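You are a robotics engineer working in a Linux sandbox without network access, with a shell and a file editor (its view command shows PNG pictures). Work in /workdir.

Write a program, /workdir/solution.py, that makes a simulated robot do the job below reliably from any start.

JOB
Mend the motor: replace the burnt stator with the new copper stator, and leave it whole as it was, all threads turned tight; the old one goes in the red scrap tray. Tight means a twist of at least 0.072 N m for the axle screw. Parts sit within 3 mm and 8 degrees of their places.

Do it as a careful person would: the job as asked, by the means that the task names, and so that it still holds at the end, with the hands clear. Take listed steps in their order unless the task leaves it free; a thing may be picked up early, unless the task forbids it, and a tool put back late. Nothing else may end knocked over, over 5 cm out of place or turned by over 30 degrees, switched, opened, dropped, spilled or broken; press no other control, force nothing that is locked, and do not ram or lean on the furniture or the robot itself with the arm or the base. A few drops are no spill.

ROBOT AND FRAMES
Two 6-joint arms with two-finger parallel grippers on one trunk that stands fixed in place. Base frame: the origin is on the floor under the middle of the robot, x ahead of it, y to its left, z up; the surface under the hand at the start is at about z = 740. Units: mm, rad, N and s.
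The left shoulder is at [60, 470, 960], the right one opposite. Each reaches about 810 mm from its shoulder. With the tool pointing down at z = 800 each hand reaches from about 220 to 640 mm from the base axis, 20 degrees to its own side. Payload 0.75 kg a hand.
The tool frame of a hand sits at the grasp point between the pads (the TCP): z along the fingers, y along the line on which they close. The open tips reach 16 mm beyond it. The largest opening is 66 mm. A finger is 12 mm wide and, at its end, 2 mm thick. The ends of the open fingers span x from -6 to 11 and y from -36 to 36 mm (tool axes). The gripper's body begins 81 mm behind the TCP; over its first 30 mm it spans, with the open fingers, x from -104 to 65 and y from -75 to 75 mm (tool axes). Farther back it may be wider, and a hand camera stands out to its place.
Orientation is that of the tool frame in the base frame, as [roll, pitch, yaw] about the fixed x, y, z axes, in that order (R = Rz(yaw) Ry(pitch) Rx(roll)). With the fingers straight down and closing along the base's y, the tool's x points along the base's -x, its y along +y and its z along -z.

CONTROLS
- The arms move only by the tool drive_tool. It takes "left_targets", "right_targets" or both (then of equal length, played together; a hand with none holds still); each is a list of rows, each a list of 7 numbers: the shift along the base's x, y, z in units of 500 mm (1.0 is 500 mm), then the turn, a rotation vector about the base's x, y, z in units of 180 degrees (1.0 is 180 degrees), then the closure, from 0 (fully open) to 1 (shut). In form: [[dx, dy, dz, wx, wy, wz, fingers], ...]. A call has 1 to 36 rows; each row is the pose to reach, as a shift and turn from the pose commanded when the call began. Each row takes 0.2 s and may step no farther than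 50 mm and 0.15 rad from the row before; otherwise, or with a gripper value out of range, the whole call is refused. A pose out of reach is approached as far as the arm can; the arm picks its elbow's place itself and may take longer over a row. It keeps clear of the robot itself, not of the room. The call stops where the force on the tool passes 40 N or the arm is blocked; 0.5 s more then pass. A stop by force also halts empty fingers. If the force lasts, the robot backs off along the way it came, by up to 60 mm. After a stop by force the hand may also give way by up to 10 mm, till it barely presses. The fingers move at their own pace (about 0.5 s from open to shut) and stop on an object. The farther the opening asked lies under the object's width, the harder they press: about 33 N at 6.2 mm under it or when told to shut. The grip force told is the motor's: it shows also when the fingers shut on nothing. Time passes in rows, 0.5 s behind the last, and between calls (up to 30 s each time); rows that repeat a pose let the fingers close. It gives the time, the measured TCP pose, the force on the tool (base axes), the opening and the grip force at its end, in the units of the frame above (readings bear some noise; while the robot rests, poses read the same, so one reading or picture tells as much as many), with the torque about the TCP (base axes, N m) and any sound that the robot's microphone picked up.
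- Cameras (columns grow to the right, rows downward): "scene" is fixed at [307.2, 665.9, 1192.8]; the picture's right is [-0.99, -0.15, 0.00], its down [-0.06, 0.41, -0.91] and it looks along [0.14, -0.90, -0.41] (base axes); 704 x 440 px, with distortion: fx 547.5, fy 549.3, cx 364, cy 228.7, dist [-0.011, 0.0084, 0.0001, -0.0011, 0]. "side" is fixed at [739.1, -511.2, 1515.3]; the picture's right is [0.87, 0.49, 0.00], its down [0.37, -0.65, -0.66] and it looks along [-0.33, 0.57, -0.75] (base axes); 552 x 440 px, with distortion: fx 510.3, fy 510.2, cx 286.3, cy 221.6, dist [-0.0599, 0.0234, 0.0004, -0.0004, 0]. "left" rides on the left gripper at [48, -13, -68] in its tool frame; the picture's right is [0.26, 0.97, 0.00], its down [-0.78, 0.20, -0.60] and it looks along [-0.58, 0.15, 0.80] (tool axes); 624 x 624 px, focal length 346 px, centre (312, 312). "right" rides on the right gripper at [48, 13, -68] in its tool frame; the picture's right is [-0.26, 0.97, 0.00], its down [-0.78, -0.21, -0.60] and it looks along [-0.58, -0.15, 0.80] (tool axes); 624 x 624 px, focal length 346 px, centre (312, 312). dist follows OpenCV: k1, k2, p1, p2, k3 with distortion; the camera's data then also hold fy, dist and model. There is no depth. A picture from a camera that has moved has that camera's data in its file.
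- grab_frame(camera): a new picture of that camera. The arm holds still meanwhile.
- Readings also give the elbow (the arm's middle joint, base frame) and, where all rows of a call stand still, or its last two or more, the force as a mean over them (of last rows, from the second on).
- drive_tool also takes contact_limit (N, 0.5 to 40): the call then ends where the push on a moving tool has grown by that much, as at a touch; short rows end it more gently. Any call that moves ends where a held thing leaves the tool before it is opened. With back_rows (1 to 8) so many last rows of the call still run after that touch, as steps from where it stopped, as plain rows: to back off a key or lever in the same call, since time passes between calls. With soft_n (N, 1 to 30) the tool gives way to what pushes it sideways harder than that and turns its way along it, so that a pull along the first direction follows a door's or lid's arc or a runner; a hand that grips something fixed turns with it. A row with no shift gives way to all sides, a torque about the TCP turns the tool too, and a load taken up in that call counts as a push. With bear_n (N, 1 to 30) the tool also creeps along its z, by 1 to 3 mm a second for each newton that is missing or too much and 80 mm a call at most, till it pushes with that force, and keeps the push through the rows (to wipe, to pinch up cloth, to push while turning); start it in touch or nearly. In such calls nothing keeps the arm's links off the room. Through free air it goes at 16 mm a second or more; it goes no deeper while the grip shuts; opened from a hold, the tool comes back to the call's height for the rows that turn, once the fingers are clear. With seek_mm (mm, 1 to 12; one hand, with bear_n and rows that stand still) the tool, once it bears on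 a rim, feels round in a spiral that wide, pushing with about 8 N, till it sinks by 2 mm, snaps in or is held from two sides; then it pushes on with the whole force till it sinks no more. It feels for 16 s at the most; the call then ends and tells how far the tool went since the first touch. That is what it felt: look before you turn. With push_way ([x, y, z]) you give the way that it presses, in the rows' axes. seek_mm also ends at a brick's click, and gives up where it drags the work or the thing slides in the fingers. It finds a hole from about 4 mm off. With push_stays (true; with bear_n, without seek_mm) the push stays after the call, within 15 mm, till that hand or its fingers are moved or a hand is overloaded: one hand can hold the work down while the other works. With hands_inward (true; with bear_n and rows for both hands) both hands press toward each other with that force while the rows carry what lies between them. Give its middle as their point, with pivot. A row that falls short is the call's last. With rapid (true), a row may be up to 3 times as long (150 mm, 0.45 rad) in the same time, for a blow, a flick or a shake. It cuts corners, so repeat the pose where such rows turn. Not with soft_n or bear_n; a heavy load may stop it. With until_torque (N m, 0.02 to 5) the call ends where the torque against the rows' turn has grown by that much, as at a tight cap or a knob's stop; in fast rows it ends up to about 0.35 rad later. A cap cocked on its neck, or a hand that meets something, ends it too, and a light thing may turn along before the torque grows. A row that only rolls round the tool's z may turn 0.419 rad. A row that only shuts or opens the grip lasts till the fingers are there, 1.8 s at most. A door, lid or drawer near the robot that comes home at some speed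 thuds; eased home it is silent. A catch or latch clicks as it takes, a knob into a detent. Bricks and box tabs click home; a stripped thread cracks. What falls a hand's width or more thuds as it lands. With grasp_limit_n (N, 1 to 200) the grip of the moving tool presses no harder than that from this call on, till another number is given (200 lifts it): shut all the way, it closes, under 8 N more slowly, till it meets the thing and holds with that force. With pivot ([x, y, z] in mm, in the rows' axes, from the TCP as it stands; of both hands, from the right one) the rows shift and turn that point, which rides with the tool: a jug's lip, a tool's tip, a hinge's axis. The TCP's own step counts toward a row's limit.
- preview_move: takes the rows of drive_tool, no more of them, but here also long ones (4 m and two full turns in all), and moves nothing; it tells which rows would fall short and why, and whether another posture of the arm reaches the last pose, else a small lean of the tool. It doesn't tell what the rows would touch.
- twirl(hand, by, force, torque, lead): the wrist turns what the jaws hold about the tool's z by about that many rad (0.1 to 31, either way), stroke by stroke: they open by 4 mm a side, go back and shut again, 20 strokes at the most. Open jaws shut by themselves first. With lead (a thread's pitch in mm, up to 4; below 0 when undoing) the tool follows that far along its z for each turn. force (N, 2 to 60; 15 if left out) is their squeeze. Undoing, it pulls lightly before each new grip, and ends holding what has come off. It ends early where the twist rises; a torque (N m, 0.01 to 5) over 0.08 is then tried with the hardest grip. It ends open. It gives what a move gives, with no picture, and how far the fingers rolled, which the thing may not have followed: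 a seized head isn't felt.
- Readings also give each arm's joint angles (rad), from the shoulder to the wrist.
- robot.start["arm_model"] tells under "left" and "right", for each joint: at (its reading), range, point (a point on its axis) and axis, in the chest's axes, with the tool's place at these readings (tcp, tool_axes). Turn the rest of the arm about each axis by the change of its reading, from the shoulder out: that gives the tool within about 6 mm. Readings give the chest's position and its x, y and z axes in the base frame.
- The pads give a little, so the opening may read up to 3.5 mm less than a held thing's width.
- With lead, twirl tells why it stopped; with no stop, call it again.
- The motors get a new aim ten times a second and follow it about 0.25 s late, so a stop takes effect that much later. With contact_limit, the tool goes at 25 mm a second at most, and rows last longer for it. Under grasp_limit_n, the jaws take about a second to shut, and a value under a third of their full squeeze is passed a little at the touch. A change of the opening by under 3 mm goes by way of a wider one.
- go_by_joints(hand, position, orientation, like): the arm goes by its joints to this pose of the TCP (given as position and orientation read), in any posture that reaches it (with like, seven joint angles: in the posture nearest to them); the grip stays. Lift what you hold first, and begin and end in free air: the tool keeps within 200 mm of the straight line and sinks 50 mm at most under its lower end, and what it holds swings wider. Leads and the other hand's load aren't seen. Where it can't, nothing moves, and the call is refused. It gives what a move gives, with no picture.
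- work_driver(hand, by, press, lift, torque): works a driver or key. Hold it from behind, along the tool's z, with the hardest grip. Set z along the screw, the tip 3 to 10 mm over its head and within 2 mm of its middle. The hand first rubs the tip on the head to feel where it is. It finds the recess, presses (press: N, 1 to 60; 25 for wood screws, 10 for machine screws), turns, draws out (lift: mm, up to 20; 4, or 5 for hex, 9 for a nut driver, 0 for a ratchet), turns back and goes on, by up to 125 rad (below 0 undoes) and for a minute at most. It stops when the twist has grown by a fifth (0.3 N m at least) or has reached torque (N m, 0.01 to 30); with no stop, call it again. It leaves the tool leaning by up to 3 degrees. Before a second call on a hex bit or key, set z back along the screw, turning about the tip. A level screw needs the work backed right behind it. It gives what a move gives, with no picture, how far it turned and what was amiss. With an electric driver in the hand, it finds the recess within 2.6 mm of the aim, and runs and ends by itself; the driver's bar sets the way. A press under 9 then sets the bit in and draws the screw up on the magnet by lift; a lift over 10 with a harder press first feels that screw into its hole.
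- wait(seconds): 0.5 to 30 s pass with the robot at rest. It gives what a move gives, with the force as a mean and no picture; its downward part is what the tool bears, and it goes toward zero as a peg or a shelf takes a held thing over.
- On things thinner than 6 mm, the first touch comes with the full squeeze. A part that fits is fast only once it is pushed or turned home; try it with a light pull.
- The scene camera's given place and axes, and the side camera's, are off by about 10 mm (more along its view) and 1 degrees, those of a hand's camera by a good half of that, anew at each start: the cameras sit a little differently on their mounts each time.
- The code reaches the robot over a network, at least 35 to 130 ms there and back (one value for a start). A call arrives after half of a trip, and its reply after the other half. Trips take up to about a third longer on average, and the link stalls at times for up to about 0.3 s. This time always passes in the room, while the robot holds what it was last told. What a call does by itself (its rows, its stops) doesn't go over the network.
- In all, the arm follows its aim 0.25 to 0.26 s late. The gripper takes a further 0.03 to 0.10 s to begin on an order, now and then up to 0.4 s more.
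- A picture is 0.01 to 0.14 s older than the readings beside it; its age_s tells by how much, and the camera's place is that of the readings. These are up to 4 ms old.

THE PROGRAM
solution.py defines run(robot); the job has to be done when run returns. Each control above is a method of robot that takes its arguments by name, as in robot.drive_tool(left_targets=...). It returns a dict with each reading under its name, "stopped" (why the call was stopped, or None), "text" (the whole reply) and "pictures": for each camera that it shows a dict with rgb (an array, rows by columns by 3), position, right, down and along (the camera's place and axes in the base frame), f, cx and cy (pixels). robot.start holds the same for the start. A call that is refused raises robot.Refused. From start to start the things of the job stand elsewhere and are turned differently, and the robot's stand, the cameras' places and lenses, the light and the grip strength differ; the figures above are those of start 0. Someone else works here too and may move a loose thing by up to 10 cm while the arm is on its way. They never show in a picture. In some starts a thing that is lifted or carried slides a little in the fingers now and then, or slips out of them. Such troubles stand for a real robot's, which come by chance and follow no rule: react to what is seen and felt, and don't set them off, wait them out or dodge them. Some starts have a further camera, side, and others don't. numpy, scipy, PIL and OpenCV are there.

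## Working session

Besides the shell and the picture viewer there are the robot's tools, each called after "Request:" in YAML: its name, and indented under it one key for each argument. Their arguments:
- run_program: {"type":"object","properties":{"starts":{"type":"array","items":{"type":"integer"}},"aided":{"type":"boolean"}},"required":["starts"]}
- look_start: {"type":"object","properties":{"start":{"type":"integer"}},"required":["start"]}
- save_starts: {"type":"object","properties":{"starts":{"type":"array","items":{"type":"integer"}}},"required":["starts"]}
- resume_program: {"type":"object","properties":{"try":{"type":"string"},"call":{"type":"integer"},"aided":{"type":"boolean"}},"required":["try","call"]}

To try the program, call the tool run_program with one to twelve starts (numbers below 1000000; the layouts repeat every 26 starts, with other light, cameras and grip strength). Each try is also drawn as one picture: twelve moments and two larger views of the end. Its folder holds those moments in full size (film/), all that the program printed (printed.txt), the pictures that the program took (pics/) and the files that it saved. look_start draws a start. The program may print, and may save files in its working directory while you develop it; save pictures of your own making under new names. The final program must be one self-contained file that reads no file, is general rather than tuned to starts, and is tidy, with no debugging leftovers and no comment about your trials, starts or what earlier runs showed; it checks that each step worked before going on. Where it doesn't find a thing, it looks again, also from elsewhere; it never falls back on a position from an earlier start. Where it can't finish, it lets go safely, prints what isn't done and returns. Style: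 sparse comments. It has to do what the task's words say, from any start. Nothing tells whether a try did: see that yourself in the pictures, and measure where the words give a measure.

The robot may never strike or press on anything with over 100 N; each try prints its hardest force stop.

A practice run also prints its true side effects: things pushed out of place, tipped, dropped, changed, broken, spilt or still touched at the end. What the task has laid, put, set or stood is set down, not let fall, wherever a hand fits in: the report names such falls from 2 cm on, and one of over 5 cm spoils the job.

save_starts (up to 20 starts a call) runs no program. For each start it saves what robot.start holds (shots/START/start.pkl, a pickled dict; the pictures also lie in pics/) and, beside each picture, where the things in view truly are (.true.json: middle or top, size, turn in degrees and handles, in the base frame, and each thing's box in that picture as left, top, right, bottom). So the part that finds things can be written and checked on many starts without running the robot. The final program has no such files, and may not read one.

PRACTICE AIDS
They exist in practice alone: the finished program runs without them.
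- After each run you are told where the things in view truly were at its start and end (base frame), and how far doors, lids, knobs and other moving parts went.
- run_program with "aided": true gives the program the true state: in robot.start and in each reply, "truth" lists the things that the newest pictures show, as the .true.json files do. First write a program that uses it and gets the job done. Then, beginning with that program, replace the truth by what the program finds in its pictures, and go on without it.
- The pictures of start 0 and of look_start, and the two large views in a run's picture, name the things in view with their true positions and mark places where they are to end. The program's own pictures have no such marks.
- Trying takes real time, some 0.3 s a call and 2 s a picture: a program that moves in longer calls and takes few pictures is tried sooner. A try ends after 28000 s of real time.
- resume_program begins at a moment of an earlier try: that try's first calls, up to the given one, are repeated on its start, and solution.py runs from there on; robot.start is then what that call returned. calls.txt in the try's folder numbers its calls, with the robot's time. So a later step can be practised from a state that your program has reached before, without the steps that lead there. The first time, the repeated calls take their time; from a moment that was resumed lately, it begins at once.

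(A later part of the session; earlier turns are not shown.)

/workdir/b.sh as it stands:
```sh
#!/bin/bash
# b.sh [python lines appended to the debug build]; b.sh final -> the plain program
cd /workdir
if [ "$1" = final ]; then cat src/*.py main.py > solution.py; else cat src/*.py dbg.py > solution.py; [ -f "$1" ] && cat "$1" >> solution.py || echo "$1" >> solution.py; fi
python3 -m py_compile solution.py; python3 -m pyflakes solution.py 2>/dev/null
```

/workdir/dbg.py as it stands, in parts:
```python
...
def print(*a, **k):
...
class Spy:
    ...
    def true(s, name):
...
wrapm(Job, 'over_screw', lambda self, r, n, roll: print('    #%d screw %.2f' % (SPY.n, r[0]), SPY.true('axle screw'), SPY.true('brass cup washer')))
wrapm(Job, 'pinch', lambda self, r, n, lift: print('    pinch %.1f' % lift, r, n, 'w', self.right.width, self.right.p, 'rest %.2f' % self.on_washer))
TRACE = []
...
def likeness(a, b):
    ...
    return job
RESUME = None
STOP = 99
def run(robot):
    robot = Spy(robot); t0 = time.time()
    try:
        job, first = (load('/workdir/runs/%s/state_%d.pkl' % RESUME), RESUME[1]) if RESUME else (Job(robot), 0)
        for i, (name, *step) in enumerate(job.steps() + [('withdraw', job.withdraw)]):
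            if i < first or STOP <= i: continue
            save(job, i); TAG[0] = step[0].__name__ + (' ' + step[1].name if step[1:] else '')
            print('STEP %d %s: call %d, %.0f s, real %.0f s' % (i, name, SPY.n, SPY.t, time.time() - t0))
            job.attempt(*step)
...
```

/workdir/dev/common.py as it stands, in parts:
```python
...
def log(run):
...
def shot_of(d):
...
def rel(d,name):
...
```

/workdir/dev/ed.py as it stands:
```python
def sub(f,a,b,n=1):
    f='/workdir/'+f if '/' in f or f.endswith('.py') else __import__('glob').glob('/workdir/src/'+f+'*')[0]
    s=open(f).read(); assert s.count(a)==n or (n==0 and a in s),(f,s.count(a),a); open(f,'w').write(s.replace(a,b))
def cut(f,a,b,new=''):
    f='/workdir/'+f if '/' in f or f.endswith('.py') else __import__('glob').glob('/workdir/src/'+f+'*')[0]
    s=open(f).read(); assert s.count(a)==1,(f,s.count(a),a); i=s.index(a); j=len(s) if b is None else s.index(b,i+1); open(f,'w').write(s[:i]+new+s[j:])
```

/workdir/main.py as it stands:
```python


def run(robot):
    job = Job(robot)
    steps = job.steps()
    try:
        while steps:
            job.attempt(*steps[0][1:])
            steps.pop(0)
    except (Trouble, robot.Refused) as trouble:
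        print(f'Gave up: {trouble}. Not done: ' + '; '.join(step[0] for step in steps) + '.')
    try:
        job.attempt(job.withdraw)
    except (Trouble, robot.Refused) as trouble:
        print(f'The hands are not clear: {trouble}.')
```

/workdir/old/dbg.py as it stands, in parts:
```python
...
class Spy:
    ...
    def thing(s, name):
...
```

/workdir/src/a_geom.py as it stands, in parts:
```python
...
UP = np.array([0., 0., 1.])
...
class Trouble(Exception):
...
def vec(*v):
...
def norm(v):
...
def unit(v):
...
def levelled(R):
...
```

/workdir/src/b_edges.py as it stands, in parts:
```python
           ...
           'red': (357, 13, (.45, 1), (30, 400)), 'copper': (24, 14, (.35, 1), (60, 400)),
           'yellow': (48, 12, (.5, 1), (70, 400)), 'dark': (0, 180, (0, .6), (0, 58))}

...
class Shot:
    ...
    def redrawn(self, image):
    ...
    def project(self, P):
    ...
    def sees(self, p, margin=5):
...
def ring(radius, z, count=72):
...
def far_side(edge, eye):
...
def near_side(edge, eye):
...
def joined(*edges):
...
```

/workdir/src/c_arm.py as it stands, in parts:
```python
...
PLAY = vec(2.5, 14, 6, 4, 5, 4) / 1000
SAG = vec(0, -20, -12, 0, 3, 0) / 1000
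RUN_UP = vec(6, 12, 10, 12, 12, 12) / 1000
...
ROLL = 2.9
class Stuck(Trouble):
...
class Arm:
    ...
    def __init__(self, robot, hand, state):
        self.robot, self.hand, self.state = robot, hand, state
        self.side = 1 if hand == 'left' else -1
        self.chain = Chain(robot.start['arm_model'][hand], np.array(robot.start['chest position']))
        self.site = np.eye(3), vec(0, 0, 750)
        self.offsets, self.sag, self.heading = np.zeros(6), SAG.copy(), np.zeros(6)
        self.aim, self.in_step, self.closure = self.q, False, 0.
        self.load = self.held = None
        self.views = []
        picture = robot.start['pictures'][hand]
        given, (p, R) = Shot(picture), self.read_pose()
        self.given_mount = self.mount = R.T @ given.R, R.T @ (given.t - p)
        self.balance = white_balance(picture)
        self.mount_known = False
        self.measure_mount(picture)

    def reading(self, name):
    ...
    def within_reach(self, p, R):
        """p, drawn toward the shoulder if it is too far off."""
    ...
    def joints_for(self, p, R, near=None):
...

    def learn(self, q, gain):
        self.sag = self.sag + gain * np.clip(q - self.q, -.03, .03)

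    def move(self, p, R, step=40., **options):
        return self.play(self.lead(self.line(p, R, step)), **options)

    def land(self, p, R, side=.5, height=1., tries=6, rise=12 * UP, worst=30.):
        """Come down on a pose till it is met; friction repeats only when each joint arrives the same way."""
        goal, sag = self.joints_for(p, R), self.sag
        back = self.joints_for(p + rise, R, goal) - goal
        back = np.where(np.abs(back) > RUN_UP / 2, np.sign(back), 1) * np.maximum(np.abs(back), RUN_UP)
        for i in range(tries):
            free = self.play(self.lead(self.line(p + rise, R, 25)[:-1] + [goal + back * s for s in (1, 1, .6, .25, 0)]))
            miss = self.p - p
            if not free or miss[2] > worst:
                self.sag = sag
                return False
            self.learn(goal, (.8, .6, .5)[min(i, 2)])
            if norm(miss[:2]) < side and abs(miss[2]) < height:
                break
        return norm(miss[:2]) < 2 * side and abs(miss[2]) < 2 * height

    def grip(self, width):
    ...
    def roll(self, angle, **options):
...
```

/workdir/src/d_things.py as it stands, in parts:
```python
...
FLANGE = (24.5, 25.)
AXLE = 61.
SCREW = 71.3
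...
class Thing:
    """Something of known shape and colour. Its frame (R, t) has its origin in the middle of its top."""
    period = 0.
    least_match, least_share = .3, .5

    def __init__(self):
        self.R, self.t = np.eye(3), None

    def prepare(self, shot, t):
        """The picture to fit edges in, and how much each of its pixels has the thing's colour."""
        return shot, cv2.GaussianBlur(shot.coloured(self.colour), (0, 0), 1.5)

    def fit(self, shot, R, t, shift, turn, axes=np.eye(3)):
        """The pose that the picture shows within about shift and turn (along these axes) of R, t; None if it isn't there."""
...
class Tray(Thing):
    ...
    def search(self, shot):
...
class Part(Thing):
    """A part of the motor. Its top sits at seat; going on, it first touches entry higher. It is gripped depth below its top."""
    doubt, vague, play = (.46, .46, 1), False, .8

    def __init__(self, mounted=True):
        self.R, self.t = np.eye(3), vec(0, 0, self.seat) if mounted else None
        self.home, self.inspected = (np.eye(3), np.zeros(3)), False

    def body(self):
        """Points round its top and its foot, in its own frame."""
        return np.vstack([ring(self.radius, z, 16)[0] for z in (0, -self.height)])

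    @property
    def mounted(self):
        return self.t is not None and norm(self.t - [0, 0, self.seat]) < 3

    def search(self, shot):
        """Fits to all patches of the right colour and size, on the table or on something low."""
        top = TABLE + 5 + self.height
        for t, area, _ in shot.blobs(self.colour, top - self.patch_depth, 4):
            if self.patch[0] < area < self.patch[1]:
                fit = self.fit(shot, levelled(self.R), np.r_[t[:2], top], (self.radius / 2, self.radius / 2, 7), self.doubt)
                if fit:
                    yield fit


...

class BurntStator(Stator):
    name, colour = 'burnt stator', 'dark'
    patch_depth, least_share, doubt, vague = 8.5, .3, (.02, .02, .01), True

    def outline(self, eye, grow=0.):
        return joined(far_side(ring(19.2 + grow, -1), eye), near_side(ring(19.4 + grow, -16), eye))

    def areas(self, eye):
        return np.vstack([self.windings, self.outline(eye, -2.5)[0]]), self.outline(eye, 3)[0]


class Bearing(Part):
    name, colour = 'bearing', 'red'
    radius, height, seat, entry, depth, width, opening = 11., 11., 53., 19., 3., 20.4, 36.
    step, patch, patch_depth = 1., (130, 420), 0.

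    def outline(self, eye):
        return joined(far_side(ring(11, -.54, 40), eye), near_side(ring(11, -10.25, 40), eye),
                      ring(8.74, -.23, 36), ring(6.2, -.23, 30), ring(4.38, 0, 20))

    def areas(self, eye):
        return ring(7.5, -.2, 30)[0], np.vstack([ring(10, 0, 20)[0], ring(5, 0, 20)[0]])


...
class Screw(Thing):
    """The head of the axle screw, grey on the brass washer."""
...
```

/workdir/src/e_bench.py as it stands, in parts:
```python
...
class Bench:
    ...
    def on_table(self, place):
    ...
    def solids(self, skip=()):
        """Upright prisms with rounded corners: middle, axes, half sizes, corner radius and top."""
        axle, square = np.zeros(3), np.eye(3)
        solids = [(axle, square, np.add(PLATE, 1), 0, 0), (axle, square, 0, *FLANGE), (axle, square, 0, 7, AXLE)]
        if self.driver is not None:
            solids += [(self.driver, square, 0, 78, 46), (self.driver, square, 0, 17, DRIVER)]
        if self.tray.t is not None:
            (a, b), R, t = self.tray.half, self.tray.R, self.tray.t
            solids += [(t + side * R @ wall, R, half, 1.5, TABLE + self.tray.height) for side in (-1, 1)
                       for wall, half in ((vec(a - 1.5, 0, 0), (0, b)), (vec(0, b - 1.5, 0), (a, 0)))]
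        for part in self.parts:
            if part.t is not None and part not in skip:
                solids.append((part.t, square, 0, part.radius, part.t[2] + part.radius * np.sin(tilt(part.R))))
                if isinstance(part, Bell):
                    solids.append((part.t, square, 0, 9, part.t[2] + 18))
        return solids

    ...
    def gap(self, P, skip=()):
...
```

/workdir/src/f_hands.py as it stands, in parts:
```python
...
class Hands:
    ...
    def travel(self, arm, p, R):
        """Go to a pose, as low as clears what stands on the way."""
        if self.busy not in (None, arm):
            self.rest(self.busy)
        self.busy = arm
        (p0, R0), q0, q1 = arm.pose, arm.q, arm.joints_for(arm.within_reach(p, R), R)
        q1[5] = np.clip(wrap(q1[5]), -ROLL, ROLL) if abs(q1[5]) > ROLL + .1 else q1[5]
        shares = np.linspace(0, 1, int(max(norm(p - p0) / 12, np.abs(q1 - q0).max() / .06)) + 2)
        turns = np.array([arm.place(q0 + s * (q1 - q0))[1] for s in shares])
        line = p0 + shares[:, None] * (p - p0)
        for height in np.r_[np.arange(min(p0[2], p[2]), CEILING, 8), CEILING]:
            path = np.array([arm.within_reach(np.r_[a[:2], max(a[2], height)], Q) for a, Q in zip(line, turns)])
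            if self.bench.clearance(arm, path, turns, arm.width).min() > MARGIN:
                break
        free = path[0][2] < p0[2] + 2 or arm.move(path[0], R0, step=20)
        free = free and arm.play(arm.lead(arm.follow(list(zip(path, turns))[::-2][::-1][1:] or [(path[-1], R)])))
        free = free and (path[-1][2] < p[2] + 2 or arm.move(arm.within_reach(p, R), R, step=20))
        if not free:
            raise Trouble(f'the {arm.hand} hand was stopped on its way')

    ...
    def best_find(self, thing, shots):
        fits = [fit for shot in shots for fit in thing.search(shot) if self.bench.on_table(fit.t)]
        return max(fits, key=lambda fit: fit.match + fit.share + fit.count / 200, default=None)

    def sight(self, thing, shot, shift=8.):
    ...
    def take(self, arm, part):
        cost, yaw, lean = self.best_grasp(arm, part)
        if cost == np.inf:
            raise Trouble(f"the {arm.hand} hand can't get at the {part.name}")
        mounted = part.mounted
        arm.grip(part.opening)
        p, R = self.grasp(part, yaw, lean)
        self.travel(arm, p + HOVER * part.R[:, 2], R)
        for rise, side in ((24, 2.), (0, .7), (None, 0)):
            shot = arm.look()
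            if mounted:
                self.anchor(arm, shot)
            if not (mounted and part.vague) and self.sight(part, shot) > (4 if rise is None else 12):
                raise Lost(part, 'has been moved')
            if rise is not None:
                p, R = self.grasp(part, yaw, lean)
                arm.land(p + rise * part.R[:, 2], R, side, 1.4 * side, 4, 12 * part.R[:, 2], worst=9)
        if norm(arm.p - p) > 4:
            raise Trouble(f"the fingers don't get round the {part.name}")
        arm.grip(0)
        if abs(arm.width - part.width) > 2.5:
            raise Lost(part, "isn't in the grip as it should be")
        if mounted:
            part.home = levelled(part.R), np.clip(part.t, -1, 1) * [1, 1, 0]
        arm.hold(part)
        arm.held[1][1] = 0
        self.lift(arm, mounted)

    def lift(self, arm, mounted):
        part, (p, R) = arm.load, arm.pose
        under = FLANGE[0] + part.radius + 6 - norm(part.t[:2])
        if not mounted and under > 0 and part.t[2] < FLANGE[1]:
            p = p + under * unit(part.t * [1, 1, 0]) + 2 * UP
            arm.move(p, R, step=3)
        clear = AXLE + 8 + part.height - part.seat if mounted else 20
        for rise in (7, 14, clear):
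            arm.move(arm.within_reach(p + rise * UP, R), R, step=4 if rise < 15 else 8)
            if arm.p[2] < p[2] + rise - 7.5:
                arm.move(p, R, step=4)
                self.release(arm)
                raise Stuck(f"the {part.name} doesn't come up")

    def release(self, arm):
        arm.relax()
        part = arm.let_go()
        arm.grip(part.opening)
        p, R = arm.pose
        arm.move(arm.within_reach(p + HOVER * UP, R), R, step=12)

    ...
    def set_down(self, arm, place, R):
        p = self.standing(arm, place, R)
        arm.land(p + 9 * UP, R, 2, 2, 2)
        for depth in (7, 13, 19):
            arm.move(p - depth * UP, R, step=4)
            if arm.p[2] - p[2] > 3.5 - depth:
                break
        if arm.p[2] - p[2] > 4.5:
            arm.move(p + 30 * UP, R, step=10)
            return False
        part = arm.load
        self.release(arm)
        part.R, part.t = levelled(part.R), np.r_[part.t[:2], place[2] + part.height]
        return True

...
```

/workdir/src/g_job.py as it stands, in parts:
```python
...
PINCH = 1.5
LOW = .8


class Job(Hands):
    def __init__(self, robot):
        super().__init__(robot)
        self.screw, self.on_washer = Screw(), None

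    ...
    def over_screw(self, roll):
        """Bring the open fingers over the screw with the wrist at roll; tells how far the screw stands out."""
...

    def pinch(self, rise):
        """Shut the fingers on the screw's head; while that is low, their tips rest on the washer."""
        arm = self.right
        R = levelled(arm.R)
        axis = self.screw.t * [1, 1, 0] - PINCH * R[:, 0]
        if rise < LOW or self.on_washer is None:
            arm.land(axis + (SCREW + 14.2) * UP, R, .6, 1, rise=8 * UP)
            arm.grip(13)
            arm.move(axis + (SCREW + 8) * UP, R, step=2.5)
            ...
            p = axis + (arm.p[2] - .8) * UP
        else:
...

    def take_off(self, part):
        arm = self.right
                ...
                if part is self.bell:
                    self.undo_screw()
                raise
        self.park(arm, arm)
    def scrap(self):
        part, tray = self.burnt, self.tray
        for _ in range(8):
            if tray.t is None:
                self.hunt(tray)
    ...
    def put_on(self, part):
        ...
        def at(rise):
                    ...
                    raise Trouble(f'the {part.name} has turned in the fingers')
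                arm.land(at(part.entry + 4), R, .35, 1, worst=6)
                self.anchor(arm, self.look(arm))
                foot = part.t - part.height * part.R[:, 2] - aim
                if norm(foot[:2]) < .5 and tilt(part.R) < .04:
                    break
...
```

```bash
cd /workdir && python3 - <<'E'
exec(open('/workdir/dev/ed.py').read())
sub('b',"'dark': (0, 180, (0, .6), (0, 58))}","'dark': (0, 180, (0, .6), (0, 58)),\n           'black': (0, 180, (0, 1), (-1, 36))}")
cut('d','class BurntStator','class Bearing','''class BurntStator(Stator):
    name, colour = 'burnt stator', 'black'
    patch_depth, least_match, doubt, vague = 6., .45, (.02, .02, .01), True

    def prepare(self, shot, t):
        return shot.redrawn(60 * np.log(shot.image + 8)), super().prepare(shot, t)[1]

    def outline(self, eye, grow=0.):
        return joined(far_side(ring(19.8 + grow, -1.5), eye), near_side(ring(19.8 + grow, -15.5), eye))

    def areas(self, eye):
        return self.windings, self.outline(eye, 3)[0]


''')
sub('e',"""            solids += [(t + side""","""            solids.append((t, R, (a, b), 0, self.tray.floor))
            solids += [(t + side""")
# landing
sub('c',"SAG = vec(0, -20, -12, 0, 3, 0) / 1000","SAG = vec(0, -22, -7, 0, 1, 0) / 1000")
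sub('c',"self.offsets, self.sag, self.heading = np.zeros(6), SAG.copy(), np.zeros(6)","self.offsets, self.sag, self.landings, self.heading = np.zeros(6), SAG, 0, np.zeros(6)")
cut('c','    def learn(','    def move(','''    def learn(self, q):
        """The sag is a running mean of the misses since the arm came here."""
        self.landings += 1
        self.sag = self.sag + np.clip(q - self.q, -.025, .025) / min(self.landings + .7, 5)

''')
sub('c','''"""Come down on a pose till it is met; friction repeats only when each joint arrives the same way."""
        goal, sag = self.joints_for(p, R), self.sag''','''"""Come down on a pose till it is met; friction repeats only when each joint arrives the same way."""
        goal = self.joints_for(p, R)''')
sub('c',"        for i in range(tries):\n","        for _ in range(tries):\n")
sub('c',"""                self.sag = sag
""","")
sub('c',"self.learn(goal, (.8, .6, .5)[min(i, 2)])","self.learn(goal)")
sub('f',"""        (p0, R0), q0, q1 =""","""        if norm(p - arm.p) > 70:
            arm.sag, arm.landings = SAG, 0
        (p0, R0), q0, q1 =""")
cut('f','    def lift(','    def release(','''    def lift(self, arm, mounted):
        part, (p, R) = arm.load, arm.pose
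        under = FLANGE[0] + part.radius + 6 - norm(part.t[:2])
        if mounted:
            for rise in (8, 14, 19):
                arm.move(p + rise * UP, R, step=4)
                if arm.p[2] > p[2] + 6.5:
                    break
            else:
                arm.move(p, R, step=4)
                self.release(arm)
                part.R, part.t = part.home[0], part.home[1] + part.seat * UP
                raise Stuck(f"the {part.name} doesn't come up")
        elif under > 0 and part.t[2] < FLANGE[1]:
            p = p + under * unit(part.t * [1, 1, 0]) + 2 * UP
            arm.move(p, R, step=3)
        clear = AXLE + 10 + part.height - part.seat if mounted else 20
        arm.move(arm.within_reach(p + clear * UP, R), R, step=6)

''')
sub('f',"""        for rise, side in ((24, 2.), (0, .7), (None, 0)):""","""        for rise, side in ((24, 3.), (0, 1.), (None, 0)):""")
sub('f',"arm.land(p + rise * part.R[:, 2], R, side, 1.4 * side, 4, 12 * part.R[:, 2], worst=9)","arm.land(p + rise * part.R[:, 2], R, side, 1.5 * side, 6, 12 * part.R[:, 2], worst=9)")
sub('f',"if norm(arm.p - p) > 4:","if norm(arm.p - p) > 5:")
sub('f',"arm.land(p + 9 * UP, R, 2, 2, 2)","arm.land(p + 10 * UP, R, 3, 3, 2)")
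cut('g','    def pinch(','    def take_off(','''    def pinch(self):
        """Shut the fingers on the screw's head, with their tips resting on the washer."""
        arm = self.right
        R = levelled(arm.R)
        axis = self.screw.t * [1, 1, 0] - PINCH * R[:, 0]
        arm.land(axis + (SCREW + 17) * UP, R, 1, 3, 4, 8 * UP)
        arm.grip(13)
        for level in (8.5, 6.5):
            arm.move(axis + (SCREW + level) * UP, R, step=2.5)
            if arm.p[2] < SCREW + 13.5:
                break
        arm.grip(0)
        return 6.5 < arm.width < 10

    def undo_screw(self, strokes=8):
        for _ in range(2 * strokes + 4):
            self.over_screw(ROLL)
            strokes -= self.pinch() and self.right.roll(-ROLL)
            if not strokes:
                return
        raise Trouble("the screw doesn't come out")

    def tighten(self):
        """Turn the screw in, and on with the hardest grip till its head twice fails to follow the fingers."""
        before, stalls = None, 0
        for _ in range(24):
            rise, shot = self.over_screw(-ROLL)
            recess = self.screw.recess(shot)
            if before is not None:
                stalls = stalls + 1 if likeness(recess, before) > .87 else 0
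            if stalls >= 2 and rise < 3:
                return
            before = recess if self.pinch() and self.right.roll(STROKE - ROLL) else None
        raise Trouble("the screw doesn't get tight")

''')
sub('g',"LOW = .8\n","# A cross recess that follows a stroke of this angle looks least like itself.\nSTROKE = 1.75 * np.pi\n")
sub('g',"self.screw, self.on_washer = Screw(), None","self.screw = Screw()")
sub('g',"self.undo_screw()\n                raise","self.undo_screw(3)\n                raise")
sub('g',"""        for _ in range(8):
            if tray.t""","""        for _ in range(6):
            if tray.t""")
sub('g',"arm.land(at(part.entry + 4), R, .35, 1, worst=6)","arm.land(at(part.entry + 6), R, .6, 3, worst=9)")
sub('g',"if norm(foot[:2]) < .5 and","if norm(foot[:2]) < .7 and")
sub('dbg.py',"""lambda self, r, n, lift: print('    pinch %.1f' % lift, r, n, 'w', self.right.width, self.right.p, 'rest %.2f' % self.on_washer))""","""lambda self, r, n: print('    pinch', r, n, 'w', self.right.width, self.right.p, self.right.reading('contact_force'), SPY.true('rotor bell')))""")
sub('dbg.py',"RESUME = None\n","""RESUME = None
TROUBLES = [0]
_recover = Job.recover
def _rec(self):
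    TROUBLES[0] += 1
    if TROUBLES[0] > MAX_TROUBLES: raise RuntimeError('too many troubles')
    _recover(self)
Job.recover = _rec
MAX_TROUBLES = 6
""")
E
./b.sh ""; cat > dev/t11.py <<'E'
exec(open('/workdir/dev/common.py').read())
import time
for r in ('032_start0','032_start12','032_start14','032_start25'):
    L=log(r); hit=miss=0
    for d in L[:24]+L[40::max(1,len(L)//25)]:
        s=shot_of(d); c=rel(d,'burnt stator')+8.5*UP if 'burnt stator' in d['truth'] else vec(0,0,42)
        if d['load']: continue
        F=list(BurntStator().search(s)); ok=False
        for f in F:
            if norm((f.t-c)[:2])<12: ok=True
            else: print(r,d['n'],d['tag'],'false',f.t,'%.2f %.2f'%(f.match,f.share),f.count)
        if norm(c[:2])>30 and s.sees(s.project(c),40): hit+=ok; miss+=not ok; ok or print('   missed',d['n'],norm(s.t-c))
    print(r,hit,miss)
E
python3 dev/t11.py
```

```text
032_start0 28 survey false [ 15.74 -13.96   8.02] 0.73 0.57 41
032_start0 34 survey false [ 11.02 -11.24  11.82] 0.53 0.53 38
032_start0 194 scrap false [ 9.69 -7.02 21.52] 0.76 0.53 38
032_start0 206 scrap false [15.3   5.73 16.27] 0.67 0.64 46
   missed 279 333.848502703477
032_start0 0 1
032_start12 7 survey false [ 162.08 -165.98   13.61] 0.53 0.51 19
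032_start12 17 survey false [ 240.55 -238.2    13.98] 0.60 0.71 32
032_start12 16 0
032_start14 3 survey false [ -24.24 -278.81    9.41] 0.78 0.63 27
032_start14 5 survey false [ -19.04 -298.12   10.54] 0.70 0.61 44
032_start14 9 survey false [ -76.54 -335.53   14.39] 0.67 0.53 38
032_start14 32 survey false [  0.66 -12.34   6.86] 0.65 0.51 37
032_start14 434 scrap false [-120.39   13.38   12.36] 0.50 0.51 37
032_start14 18 0
   missed 520 84.50837814352809
032_start25 14 1
```

```bash
cd /workdir && python3 - <<'E'
exec(open('/workdir/dev/ed.py').read())
sub('d',"    period = 0.\n","    period, vague = 0., False\n")
sub('d',"doubt, vague, play = (.46, .46, 1), False, .8","doubt, play = (.46, .46, 1), .8")
sub('d',"6., .45, (.02","6., .52, (.02")
sub('f',"""if self.bench.on_table(fit.t)]
""","""if self.bench.on_table(fit.t)]
        fits = [fit for fit in fits if not thing.vague or self.bench.gap(fit.t, (thing,)) > 0]
""")
E
./b.sh ""
```

```text
(no output)
```

Request:
run_program:
  starts: [0,2,6,8]
  aided: true

```text
start 0: the program ran to its end; ended at 2880 s after 2126 calls; force stops 4, the hardest at 40 N; side effects: lm washer is still touched; picture: runs/037_start0/film.png
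truly, at the start (base frame, mm): copper stator middle [549.0, -199.0, 759.0], turned 110.0 degrees; ball bearing middle [515.0, -150.0, 798.0], turned -90.0 degrees; rotor bell middle [515.0, -150.0, 792.0], turned -90.0 degrees; brass cup washer middle [515.0, -150.0, 812.0], turned -90.0 degrees; axle screw middle [515.0, -150.0, 811.0], turned -90.0 degrees; burnt stator middle [515.0, -150.0, 784.0], turned -90.0 degrees; scrap top [397.0, 100.0, 744.0], turned -106.0 degrees; yellow screwdriver middle [385.0, -422.0, 824.0], turned -129.0 degrees; screwdriver holder middle [397.0, -406.0, 768.0], turned -129.0 degrees; red scrap tray middle [397.0, 100.0, 756.0], turned -106.0 degrees; stator holder middle [530.0, 65.0, 749.0], turned -90.0 degrees
truly, at the end (base frame, mm): copper stator middle [515.0, -150.0, 784.0], turned -179.0 degrees; ball bearing middle [515.0, -150.0, 798.0], turned -68.0 degrees; rotor bell middle [514.0, -150.0, 792.0], turned -45.0 degrees; brass cup washer middle [515.0, -150.0, 812.0], turned -132.0 degrees; axle screw middle [515.0, -150.0, 811.0], turned -70.0 degrees; burnt stator middle [392.0, 81.0, 752.0], turned -57.0 degrees; scrap top [397.0, 100.0, 744.0], turned -106.0 degrees; stator holder middle [530.0, 65.0, 749.0], turned -90.0 degrees; motor leaflet middle [777.0, -60.0, 873.0], turned -96.0 degrees; red scrap tray middle [397.0, 100.0, 756.0], turned -106.0 degrees; yellow screwdriver middle [385.0, -422.0, 824.0], turned -129.0 degrees; screwdriver holder middle [397.0, -406.0, 768.0], turned -129.0 degrees

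start 2: the program ran to its end; ended at 634 s after 479 calls; force stops 0; side effects: none; picture: runs/037_start2/film.png
truly, at the start (base frame, mm): copper stator middle [527.0, -3.0, 754.0], turned 79.0 degrees; rotor bell middle [465.0, -50.0, 792.0], turned -90.0 degrees; brass cup washer middle [465.0, -50.0, 812.0], turned -90.0 degrees; axle screw middle [465.0, -50.0, 811.0], turned -90.0 degrees; burnt stator middle [465.0, -50.0, 784.0], turned -90.0 degrees; scrap top [350.0, 138.0, 744.0], turned -114.0 degrees; yellow screwdriver middle [415.0, -273.0, 824.0], turned -61.0 degrees; red scrap tray middle [350.0, 138.0, 756.0], turned -114.0 degrees; screwdriver holder middle [405.0, -256.0, 768.0], turned -61.0 degrees; stator holder middle [480.0, 165.0, 749.0], turned -90.0 degrees; motor leaflet middle [730.0, -150.0, 873.0], turned -102.0 degrees
truly, at the end (base frame, mm): copper stator middle [465.0, -50.0, 784.0], turned 59.0 degrees; ball bearing middle [465.0, -50.0, 798.0], turned -76.0 degrees; rotor bell middle [465.0, -50.0, 792.0], turned -148.0 degrees; brass cup washer middle [465.0, -50.0, 812.0], turned -69.0 degrees; axle screw middle [464.0, -52.0, 820.0], turned 18.0 degrees; burnt stator middle [339.0, 113.0, 752.0], turned -92.0 degrees; scrap top [350.0, 138.0, 744.0], turned -114.0 degrees; yellow screwdriver middle [415.0, -273.0, 824.0], turned -61.0 degrees; stator holder middle [480.0, 165.0, 749.0], turned -90.0 degrees; screwdriver holder middle [405.0, -256.0, 768.0], turned -61.0 degrees; red scrap tray middle [350.0, 138.0, 756.0], turned -114.0 degrees; motor leaflet middle [730.0, -150.0, 873.0], turned -102.0 degrees

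start 6: the program ran to its end; ended at 917 s after 605 calls; force stops 0; side effects: none; picture: runs/037_start6/film.png
truly, at the start (base frame, mm): copper stator middle [540.0, -235.0, 749.0], turned 57.0 degrees; rotor bell middle [515.0, -100.0, 792.0], turned -90.0 degrees; brass cup washer middle [515.0, -100.0, 812.0], turned -90.0 degrees; axle screw middle [515.0, -100.0, 811.0], turned -90.0 degrees; scrap top [412.0, 165.0, 744.0], turned -80.0 degrees; red scrap tray middle [412.0, 165.0, 756.0], turned -80.0 degrees; stator holder middle [530.0, 115.0, 749.0], turned -90.0 degrees; yellow screwdriver middle [605.0, -389.0, 824.0], turned -66.0 degrees; screwdriver holder middle [597.0, -371.0, 768.0], turned -66.0 degrees
truly, at the end (base frame, mm): copper stator middle [515.0, -100.0, 784.0], turned 61.0 degrees; rotor bell middle [515.0, -100.0, 792.0], turned -55.0 degrees; brass cup washer middle [515.0, -100.0, 812.0], turned 96.0 degrees; axle screw middle [515.0, -100.0, 811.0], turned -53.0 degrees; burnt stator middle [424.0, 165.0, 752.0], turned -54.0 degrees; scrap top [412.0, 164.0, 744.0], turned -80.0 degrees; yellow screwdriver middle [605.0, -389.0, 824.0], turned -66.0 degrees; red scrap tray middle [412.0, 164.0, 756.0], turned -80.0 degrees; screwdriver holder middle [597.0, -371.0, 768.0], turned -66.0 degrees

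start 8: the program ran to its end; ended at 2898 s after 2089 calls; force stops 1, the hardest at 40 N; side effects: lm washer is still touched; picture: runs/037_start8/film.png
truly, at the start (base frame, mm): copper stator middle [567.0, -31.0, 755.0], turned 7.0 degrees; ball bearing middle [565.0, -200.0, 798.0], turned -90.0 degrees; rotor bell middle [565.0, -200.0, 792.0], turned -90.0 degrees; brass cup washer middle [565.0, -200.0, 812.0], turned -90.0 degrees; axle screw middle [565.0, -200.0, 811.0], turned -90.0 degrees; burnt stator middle [565.0, -200.0, 784.0], turned -90.0 degrees; scrap top [450.0, -39.0, 744.0], turned -104.0 degrees; red scrap tray middle [450.0, -39.0, 756.0], turned -104.0 degrees; yellow screwdriver middle [576.0, -375.0, 824.0], turned -91.0 degrees; stator holder middle [587.0, 19.0, 749.0], turned -79.0 degrees; screwdriver holder middle [576.0, -355.0, 768.0], turned -91.0 degrees; motor leaflet middle [740.0, -70.0, 873.0], turned -90.0 degrees
truly, at the end (base frame, mm): copper stator middle [564.0, -200.0, 784.0], turned 60.0 degrees; ball bearing middle [565.0, -200.0, 797.0], turned -75.0 degrees; rotor bell middle [565.0, -200.0, 792.0], turned -159.0 degrees; brass cup washer middle [565.0, -200.0, 812.0], turned -163.0 degrees; axle screw middle [565.0, -200.0, 811.0], turned -105.0 degrees; burnt stator middle [446.0, -38.0, 752.0], turned -90.0 degrees; scrap top [450.0, -39.0, 744.0], turned -104.0 degrees; yellow screwdriver middle [576.0, -375.0, 824.0], turned -91.0 degrees; screwdriver holder middle [576.0, -355.0, 768.0], turned -91.0 degrees; motor leaflet middle [740.0, -70.0, 873.0], turned -90.0 degrees; red scrap tray middle [450.0, -39.0, 756.0], turned -104.0 degrees; stator holder middle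 [587.0, 19.0, 749.0], turned -79.0 degrees
```

```bash
cd /workdir; python3 s.py | cut -c1-200 | head -70
```

```text
== 037_start0 0 34 104 128 151 180 223 256 283 land-fail 0 NOT DONE
   s8 #361 L285   #361 529s drive_tool {} stopped in row 8 (right hand): the held thing left the tool; the commanded pose is now the measured one []
   s8 #374 L292   #374 547s drive_tool {} stopped in row 7 (right hand): the held thing left the tool; the commanded pose is now the measured one []
   s8 #387 L299   #387 565s drive_tool {} stopped in row 6 (right hand): the held thing left the tool; the commanded pose is now the measured one []
   s8 #401 L306   #401 583s drive_tool {} stopped in row 7 (right hand): the held thing left the tool; the commanded pose is now the measured one []
   s8 #413 L313   #413 600s drive_tool {} stopped in row 7 (right hand): the held thing left the tool; the commanded pose is now the measured one []
   s8 #426 L320   #426 617s drive_tool {} stopped in row 7 (right hand): the held thing left the tool; the commanded pose is now the measured one []
   s8 #438 L327   #438 633s drive_tool {} stopped in row 8 (right hand): the held thing left the tool; the commanded pose is now the measured one []
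   s8 #450 L334   #450 650s drive_tool {} stopped in row 6 (right hand): the held thing left the tool; the commanded pose is now the measured one []
   s8 #463 L341   #463 667s drive_tool {} stopped in row 7 (right hand): the held thing left the tool; the commanded pose is now the measured one []
   s8 #477 L348   #477 686s drive_tool {} stopped in row 7 (right hand): the held thing left the tool; the commanded pose is now the measured one []
   s8 #491 L355   #491 705s drive_tool {} stopped in row 7 (right hand): the held thing left the tool; the commanded pose is now the measured one []
   s8 #504 L362   #504 722s drive_tool {} stopped in row 7 (right hand): the held thing left the tool; the commanded pose is now the measured one []
   s8 #516 L369   #516 738s drive_tool {} stopped in row 7 (right hand): the held thing left the tool; the commanded pose is now the measured one []
   s8 #530 L376   #530 758s drive_tool {} stopped in row 7 (right hand): the held thing left the tool; the commanded pose is now the measured one []
   s8 #542 L383   #542 773s drive_tool {} stopped in row 7 (right hand): the held thing left the tool; the commanded pose is now the measured one []
   s8 #556 L390   #556 792s drive_tool {} stopped in row 6 (right hand): the held thing left the tool; the commanded pose is now the measured one []
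   s8 #569 L397   #569 809s drive_tool {} stopped in row 6 (right hand): the held thing left the tool; the commanded pose is now the measured one []
   s8 #569 L398 the screw doesn't get tight; trying again
   s8 #583 L405   #583 826s drive_tool {} stopped in row 7 (right hand): the held thing left the tool; the commanded pose is now the measured one []
   s8 #596 L412   #596 844s drive_tool {} stopped in row 7 (right hand): the held thing left the tool; the commanded pose is now the measured one []
   s8 #611 L419   #611 865s drive_tool {} stopped in row 7 (right hand): the held thing left the tool; the commanded pose is now the measured one []
   s8 #627 L426   #627 887s drive_tool {} stopped in row 7 (right hand): the held thing left the tool; the commanded pose is now the measured one []
   s8 #639 L433   #639 903s drive_tool {} stopped in row 7 (right hand): the held thing left the tool; the commanded pose is now the measured one []
   s8 #653 L440   #653 923s drive_tool {} stopped in row 7 (right hand): the held thing left the tool; the commanded pose is now the measured one []
   s8 #668 L447   #668 944s drive_tool {} stopped in row 7 (right hand): the held thing left the tool; the commanded pose is now the measured one []
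   s8 #680 L454   #680 960s drive_tool {} stopped in row 7 (right hand): the held thing left the tool; the commanded pose is now the measured one []
   s8 #692 L461   #692 976s drive_tool {} stopped in row 7 (right hand): the held thing left the tool; the commanded pose is now the measured one []
   s8 #704 L468   #704 992s drive_tool {} stopped in row 8 (right hand): the held thing left the tool; the commanded pose is now the measured one []
   s8 #717 L475   #717 1010s drive_tool {} stopped in row 7 (right hand): the held thing left the tool; the commanded pose is now the measured one []
   s8 #733 L482   #733 1032s drive_tool {} stopped in row 8 (right hand): the held thing left the tool; the commanded pose is now the measured one []
   s8 #745 L489   #745 1049s drive_tool {} stopped in row 7 (right hand): the held thing left the tool; the commanded pose is now the measured one []
   s8 #757 L496   #757 1065s drive_tool {} stopped in row 9 (right hand): the held thing left the tool; the commanded pose is now the measured one []
   s8 #769 L503   #769 1082s drive_tool {} stopped in row 7 (right hand): the held thing left the tool; the commanded pose is now the measured one []
   s8 #781 L510   #781 1099s drive_tool {} stopped in row 8 (right hand): the held thing left the tool; the commanded pose is now the measured one []
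   s8 #793 L517   #793 1115s drive_tool {} stopped in row 7 (right hand): the held thing left the tool; the commanded pose is now the measured one []
   s8 #806 L524   #806 1132s drive_tool {} stopped in row 7 (right hand): the held thing left the tool; the commanded pose is now the measured one []
   s8 #818 L531   #818 1149s drive_tool {} stopped in row 6 (right hand): the held thing left the tool; the commanded pose is now the measured one []
   s8 #831 L538   #831 1166s drive_tool {} stopped in row 7 (right hand): the held thing left the tool; the commanded pose is now the measured one []
   s8 #843 L545   #843 1182s drive_tool {} stopped in row 7 (right hand): the held thing left the tool; the commanded pose is now the measured one []
   s8 #855 L552   #855 1198s drive_tool {} stopped in row 7 (right hand): the held thing left the tool; the commanded pose is now the measured one []
   s8 #867 L559   #867 1214s drive_tool {} stopped in row 8 (right hand): the held thing left the tool; the commanded pose is now the measured one []
   s8 #879 L566   #879 1228s drive_tool {} stopped in row 7 (right hand): the held thing left the tool; the commanded pose is now the measured one []
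   s8 #879 L567 the screw doesn't get tight; trying again
   s8 #895 L574   #895 1250s drive_tool {} stopped in row 6 (right hand): the held thing left the tool; the commanded pose is now the measured one []
   s8 #907 L581   #907 1266s drive_tool {} stopped in row 7 (right hand): the held thing left the tool; the commanded pose is now the measured one []
   s8 #919 L588   #919 1282s drive_tool {} stopped in row 9 (right hand): the held thing left the tool; the commanded pose is now the measured one []
   s8 #931 L595   #931 1296s drive_tool {} stopped in row 7 (right hand): the held thing left the tool; the commanded pose is now the measured one []
   s8 #944 L602   #944 1313s drive_tool {} stopped in row 7 (right hand): the held thing left the tool; the commanded pose is now the measured one []
   s8 #957 L609   #957 1330s drive_tool {} stopped in row 6 (right hand): the held thing left the tool; the commanded pose is now the measured one []
   s8 #969 L616   #969 1345s drive_tool {} stopped in row 7 (right hand): the held thing left the tool; the commanded pose is now the measured one []
   s8 #981 L623   #981 1361s drive_tool {} stopped in row 7 (right hand): the held thing left the tool; the commanded pose is now the measured one []
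   s8 #994 L630   #994 1378s drive_tool {} stopped in row 6 (right hand): the held thing left the tool; the commanded pose is now the measured one []
   s8 #1009 L637   #1009 1398s drive_tool {} stopped in row 6 (right hand): the held thing left the tool; the commanded pose is now the measured one []
   s8 #1021 L644   #1021 1412s drive_tool {} stopped in row 7 (right hand): the held thing left the tool; the commanded pose is now the measured one []
   s8 #1034 L651   #1034 1429s drive_tool {} stopped in row 6 (right hand): the held thing left the tool; the commanded pose is now the measured one []
   s8 #1047 L658   #1047 1446s drive_tool {} stopped in row 7 (right hand): the held thing left the tool; the commanded pose is now the measured one []
   s8 #1060 L665   #1060 1464s drive_tool {} stopped in row 7 (right hand): the held thing left the tool; the commanded pose is now the measured one []
   s8 #1072 L672   #1072 1480s drive_tool {} stopped in row 7 (right hand): the held thing left the tool; the commanded pose is now the measured one []
   s8 #1088 L679   #1088 1502s drive_tool {} stopped in row 6 (right hand): the held thing left the tool; the commanded pose is now the measured one []
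   s8 #1102 L686   #1102 1521s drive_tool {} stopped in row 7 (right hand): the held thing left the tool; the commanded pose is now the measured one []
   s8 #1114 L693   #1114 1537s drive_tool {} stopped in row 9 (right hand): the held thing left the tool; the commanded pose is now the measured one []
   s8 #1126 L700   #1126 1554s drive_tool {} stopped in row 7 (right hand): the held thing left the tool; the commanded pose is now the measured one []
   s8 #1138 L707   #1138 1570s drive_tool {} stopped in row 7 (right hand): the held thing left the tool; the commanded pose is now the measured one []
   s8 #1154 L714   #1154 1591s drive_tool {} stopped in row 4 (right hand): the force on the tool passed its limit at 40 N (the readings are from after the stop); the commanded pose is now the measure
   s8 #1155 L715   #1155 1592s drive_tool {} None ['stops so far: 1, the hardest at 40 N']
   s8 #1156 L716   #1156 1593s drive_tool {} None ['stops so far: 1, the hardest at 40 N']
   s8 #1157 L717   #1157 1594s drive_tool {} None ['stops so far: 1, the hardest at 40 N']
   s8 #1158 L718   #1158 1595s drive_tool {} None ['stops so far: 1, the hardest at 40 N']
   s8 #1159 L720   #1159 1596s go_by_joints {} None ['stops so far: 1, the hardest at 40 N']Traceback (most recent call last):
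  File "/workdir/s.py", line 11, in <module>
    if l and not l.startswith(('STEP','DONE','   ','  File')) : print('   s%s #%s L%d'%(step,call,i+1),l[:230])
                                                                ~~~~~^^^^^^^^^^^^^^^^^^^^^^^^^^^^^^^^^^^^^^^^^^
BrokenPipeError: [Errno 32] Broken pipe
```

```bash
cd /workdir && for s in 0 6 2; do echo "=== $s"; sed -n '/STEP 8/,$p' runs/037_start$s/out.txt | grep -v "shift\|fit screw\|land\|travel" | head -42 | cut -c1-150; done
```

```text
=== 0
STEP 8 turn the screw tight: call 283, 400 s, real 592 s
    #290 screw 6.71 TRUE [ 0.  0. 66.] y32 t0 (0) TRUE [ 0.  0. 62.] y109 t0 (0)
    pinch True 5 w 8.0 [ 0.03 -0.25 84.85] [0.4, -0.6, 13.6] TRUE [ 0.  0. 42.] y-123 t0 (0)
    #299 screw 5.34 TRUE [ 0.  0. 65.] y81 t0 (0) TRUE [ 0.  0. 62.] y-87 t0 (0)
    likeness 0.281
    pinch True 7 w 7.7 [ 0.8  -0.12 84.46] [-6.3, -5.5, 5.6] TRUE [-1.  0. 42.] y-86 t0 (0)
    #310 screw 4.77 TRUE [ 0.  0. 64.] y132 t0 (0) TRUE [ 0.  0. 62.] y80 t0 (0)
    likeness 0.338
    pinch True 4 w 7.6 [-0.81 -0.58 84.14] [3.0, 1.9, 11.6] TRUE [-1.  0. 42.] y-86 t0 (0)
    #318 screw 3.98 TRUE [ 0.  0. 63.] y179 t0 (0) TRUE [ 0.  0. 62.] y-164 t0 (0)
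    likeness 0.108
    pinch True 4 w 8.0 [-0.15 -0.09 84.38] [3.5, 3.1, 13.5] TRUE [-1.  0. 42.] y-86 t0 (0)
    #326 screw 3.38 TRUE [ 0.  0. 63.] y-131 t0 (0) TRUE [ 0.  0. 62.] y38 t0 (0)
    likeness 0.485
    pinch True 7 w 7.7 [-0.35 -0.43 84.5 ] [0.2, 0.6, 10.4] TRUE [ 0.  0. 42.] y-86 t0 (0)
    #337 screw 2.35 TRUE [ 0.  0. 62.] y-85 t0 (0) TRUE [ 0.  0. 62.] y-174 t0 (0)
    likeness 0.269
    pinch True 6 w 7.9 [-0.39 -0.3  84.38] [-0.4, -0.5, 9.1] TRUE [ 0.  0. 42.] y-85 t0 (0)
    #347 screw 2.18 TRUE [ 0.  0. 61.] y-38 t0 (0) TRUE [ 0.  0. 62.] y27 t0 (0)
    likeness 0.356
    pinch True 5 w 8.0 [-1.63 -0.89 84.18] [-0.6, -0.9, 10.9] TRUE [ 0.  0. 42.] y-85 t0 (0)
    #356 screw 1.02 TRUE [ 0.  0. 61.] y19 t0 (0) TRUE [ 0.  0. 62.] y-116 t0 (0)
    likeness 0.341
    pinch True 4 w 7.7 [-0.62 -0.31 84.55] [3.1, 2.5, 9.9] TRUE [-1.  0. 42.] y-44 t0 (0)
  #361 529s drive_tool {} stopped in row 8 (right hand): the held thing left the tool; the commanded pose is now the measured one []
    #368 screw 1.93 TRUE [ 0.  0. 61.] y0 t0 (0) TRUE [ 0.  0. 62.] y-116 t0 (0)
    pinch True 5 w 7.7 [-0.79 -0.83 85.15] [-3.7, -2.3, 11.2] TRUE [-1.  0. 42.] y-44 t0 (0)
  #374 547s drive_tool {} stopped in row 7 (right hand): the held thing left the tool; the commanded pose is now the measured one []
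    #381 screw 1.90 TRUE [ 0.  0. 61.] y-4 t0 (0) TRUE [ 0.  0. 62.] y-116 t0 (0)
    pinch True 5 w 7.9 [ 0.13 -0.21 84.83] [2.8, 2.4, 14.1] TRUE [-1.  0. 42.] y-44 t0 (0)
  #387 565s drive_tool {} stopped in row 6 (right hand): the held thing left the tool; the commanded pose is now the measured one []
    #394 screw 1.81 TRUE [ 0.  0. 61.] y-7 t0 (0) TRUE [ 0.  0. 62.] y-116 t0 (0)
    pinch True 6 w 7.5 [-1.   -0.77 86.13] [-6.1, -4.9, 13.3] TRUE [-1.  0. 42.] y-44 t0 (0)
  #401 583s drive_tool {} stopped in row 7 (right hand): the held thing left the tool; the commanded pose is now the measured one []
    #408 screw 2.20 TRUE [ 0.  0. 61.] y-7 t0 (0) TRUE [ 0.  0. 62.] y-117 t0 (0)
    pinch True 4 w 8.0 [-1.2  -0.76 84.83] [-3.0, -2.3, 11.7] TRUE [-1.  0. 42.] y-44 t0 (0)
  #413 600s drive_tool {} stopped in row 7 (right hand): the held thing left the tool; the commanded pose is now the measured one []
    #420 screw 1.83 TRUE [ 0.  0. 61.] y-9 t0 (0) TRUE [ 0.  0. 62.] y-117 t0 (0)
    pinch True 5 w 7.8 [-1.29 -0.6  84.78] [-10.6, -8.0, 11.2] TRUE [-1.  0. 42.] y-44 t0 (0)
  #426 617s drive_tool {} stopped in row 7 (right hand): the held thing left the tool; the commanded pose is now the measured one []
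    #433 screw 2.08 TRUE [ 0.  0. 61.] y-12 t0 (0) TRUE [ 0.  0. 62.] y-117 t0 (0)
    pinch True 4 w 7.5 [-1.24 -0.95 84.75] [-3.1, -1.4, 10.4] TRUE [-1.  0. 42.] y-44 t0 (0)
=== 6
STEP 8 turn the screw tight: call 380, 576 s, real 860 s
    #386 screw 3.94 TRUE [ 0.  0. 66.] y24 t0 (0) TRUE [ 0.  0. 62.] y51 t0 (0)
    pinch True 8 w 7.7 [-1.17 -1.41 83.59] [2.5, 0.9, 9.0] TRUE [ 0.  0. 42.] y72 t0 (0)
    #398 screw 3.56 TRUE [ 0.  0. 65.] y71 t0 (0) TRUE [-1.  0. 62.] y174 t0 (0)
    likeness 0.690
    pinch True 6 w 7.9 [-0.49 -0.59 83.52] [-9.4, -7.7, 2.9] TRUE [ 0.  0. 42.] y110 t0 (0)
    #408 screw 2.53 TRUE [ 0.  0. 64.] y120 t0 (0) TRUE [ 0.  0. 62.] y-40 t0 (0)
    likeness 0.644
    pinch True 6 w 7.9 [-1.52 -0.99 83.59] [5.5, 4.2, 8.1] TRUE [ 0.  0. 42.] y110 t0 (0)
    #418 screw 2.22 TRUE [ 0.  0. 63.] y169 t0 (0) TRUE [ 0.  0. 62.] y87 t0 (0)
    likeness 0.769
    pinch True 5 w 7.6 [-2.67 -1.54 83.6 ] [-5.6, -3.5, 6.8] TRUE [ 0.  0. 42.] y155 t0 (0)
    #427 screw 1.28 TRUE [ 0.  0. 63.] y-145 t0 (0) TRUE [ 0.  0. 62.] y-119 t0 (0)
    likeness 0.713
    pinch True 5 w 7.7 [-0.64 -0.65 83.48] [4.4, 5.0, 12.0] TRUE [-1.  0. 42.] y174 t0 (0)
    #436 screw 0.91 TRUE [ 0.  0. 62.] y-94 t0 (0) TRUE [ 0.  0. 62.] y29 t0 (0)
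    likeness 0.704
    pinch True 6 w 7.9 [-0.01  0.03 83.87] [5.7, 4.7, 0.8] TRUE [ 0.  0. 42.] y-100 t0 (0)
    #446 screw 0.04 TRUE [ 0.  0. 61.] y-46 t0 (0) TRUE [ 1.  0. 62.] y-91 t0 (0)
    likeness 0.678
    pinch True 4 w 8.0 [-1.37 -0.89 83.53] [-0.2, -0.4, 8.4] TRUE [ 0.  0. 42.] y-100 t0 (0)
    #454 screw -0.68 TRUE [ 0.  0. 61.] y3 t0 (0) TRUE [ 0.  0. 62.] y98 t0 (0)
    likeness 0.674
    pinch True 5 w 7.7 [-1.23 -0.6  83.48] [2.1, 2.1, 10.0] TRUE [ 0.  0. 42.] y-70 t0 (0)
  #460 710s drive_tool {} stopped in row 12 (right hand): the held thing left the tool; the commanded pose is now the measured one []
    #467 screw -0.69 TRUE [ 0.  0. 61.] y-37 t0 (0) TRUE [ 0.  0. 62.] y97 t0 (0)
    pinch True 5 w 7.2 [ 0.5  -0.14 84.21] [14.0, 11.7, 1.2] TRUE [ 0.  0. 42.] y-70 t0 (0)
  #473 727s drive_tool {} stopped in row 9 (right hand): the held thing left the tool; the commanded pose is now the measured one []
    #480 screw -0.91 TRUE [ 0.  0. 61.] y-36 t0 (0) TRUE [ 0.  0. 62.] y97 t0 (0)
    pinch True 4 w 7.9 [-1.39 -0.93 83.37] [-13.1, -10.4, 5.5] TRUE [ 0.  0. 42.] y-70 t0 (0)
  #485 745s drive_tool {} stopped in row 8 (right hand): the held thing left the tool; the commanded pose is now the measured one []
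    #492 screw -0.46 TRUE [ 0.  0. 61.] y-38 t0 (0) TRUE [ 0.  0. 62.] y97 t0 (0)
    pinch True 4 w 7.5 [-0.16 -0.36 83.57] [-1.3, -2.0, 7.2] TRUE [ 0.  0. 42.] y-70 t0 (0)
  #497 761s drive_tool {} stopped in row 8 (right hand): the held thing left the tool; the commanded pose is now the measured one []
    #504 screw -0.70 TRUE [ 0.  0. 61.] y-39 t0 (0) TRUE [ 0.  0. 62.] y97 t0 (0)
    pinch True 4 w 7.6 [ 0.15 -0.55 83.66] [-12.8, -9.4, 3.3] TRUE [ 0.  0. 42.] y-70 t0 (0)
  #509 777s drive_tool {} stopped in row 6 (right hand): the held thing left the tool; the commanded pose is now the measured one []
    #516 screw -0.27 TRUE [ 0.  0. 61.] y-39 t0 (0) TRUE [ 0.  0. 62.] y97 t0 (0)
    pinch True 6 w 7.8 [-1.14 -0.96 83.44] [6.5, 4.3, 10.5] TRUE [ 0.  0. 42.] y-70 t0 (0)
  #523 796s drive_tool {} stopped in row 8 (right hand): the held thing left the tool; the commanded pose is now the measured one []
    #530 screw -0.29 TRUE [ 0.  0. 61.] y-41 t0 (0) TRUE [ 0.  0. 62.] y97 t0 (0)
    pinch True 5 w 7.7 [-0.26 -0.37 83.89] [6.1, 5.4, 10.3] TRUE [ 0.  0. 42.] y-70 t0 (0)
=== 2
STEP 8 turn the screw tight: call 454, 607 s, real 1050 s
can't see the screw's head; trying again
can't see the screw's head; trying again
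can't see the screw's head; trying again
Traceback (most recent call last):
  File "solution.py", line 1498, in attempt
    return step(*args)
  File "solution.py", line 1366, in tighten
    rise, shot = self.over_screw(-ROLL)
                 ~~~~~~~~~~~~~~~^^^^^^^
  File "solution.py", line 1560, in g
    r = f(self, *a, **k)
  File "solution.py", line 1336, in over_screw
    raise Trouble("can't see the screw's head")
<run_path>.Trouble: can't see the screw's head

During handling of the above exception, another exception occurred:

Traceback (most recent call last):
  File "solution.py", line 1622, in run
    job.attempt(*step)
    ~~~~~~~~~~~^^^^^^^
  File "solution.py", line 1504, in attempt
    self.recover()
    ~~~~~~~~~~~~^^
  File "solution.py", line 1609, in _rec
    if TROUBLES[0] > MAX_TROUBLES: raise RuntimeError('too many troubles')
                                   ^^^^^^^^^^^^^^^^^^^^^^^^^^^^^^^^^^^^^^^
RuntimeError: too many troubles
```

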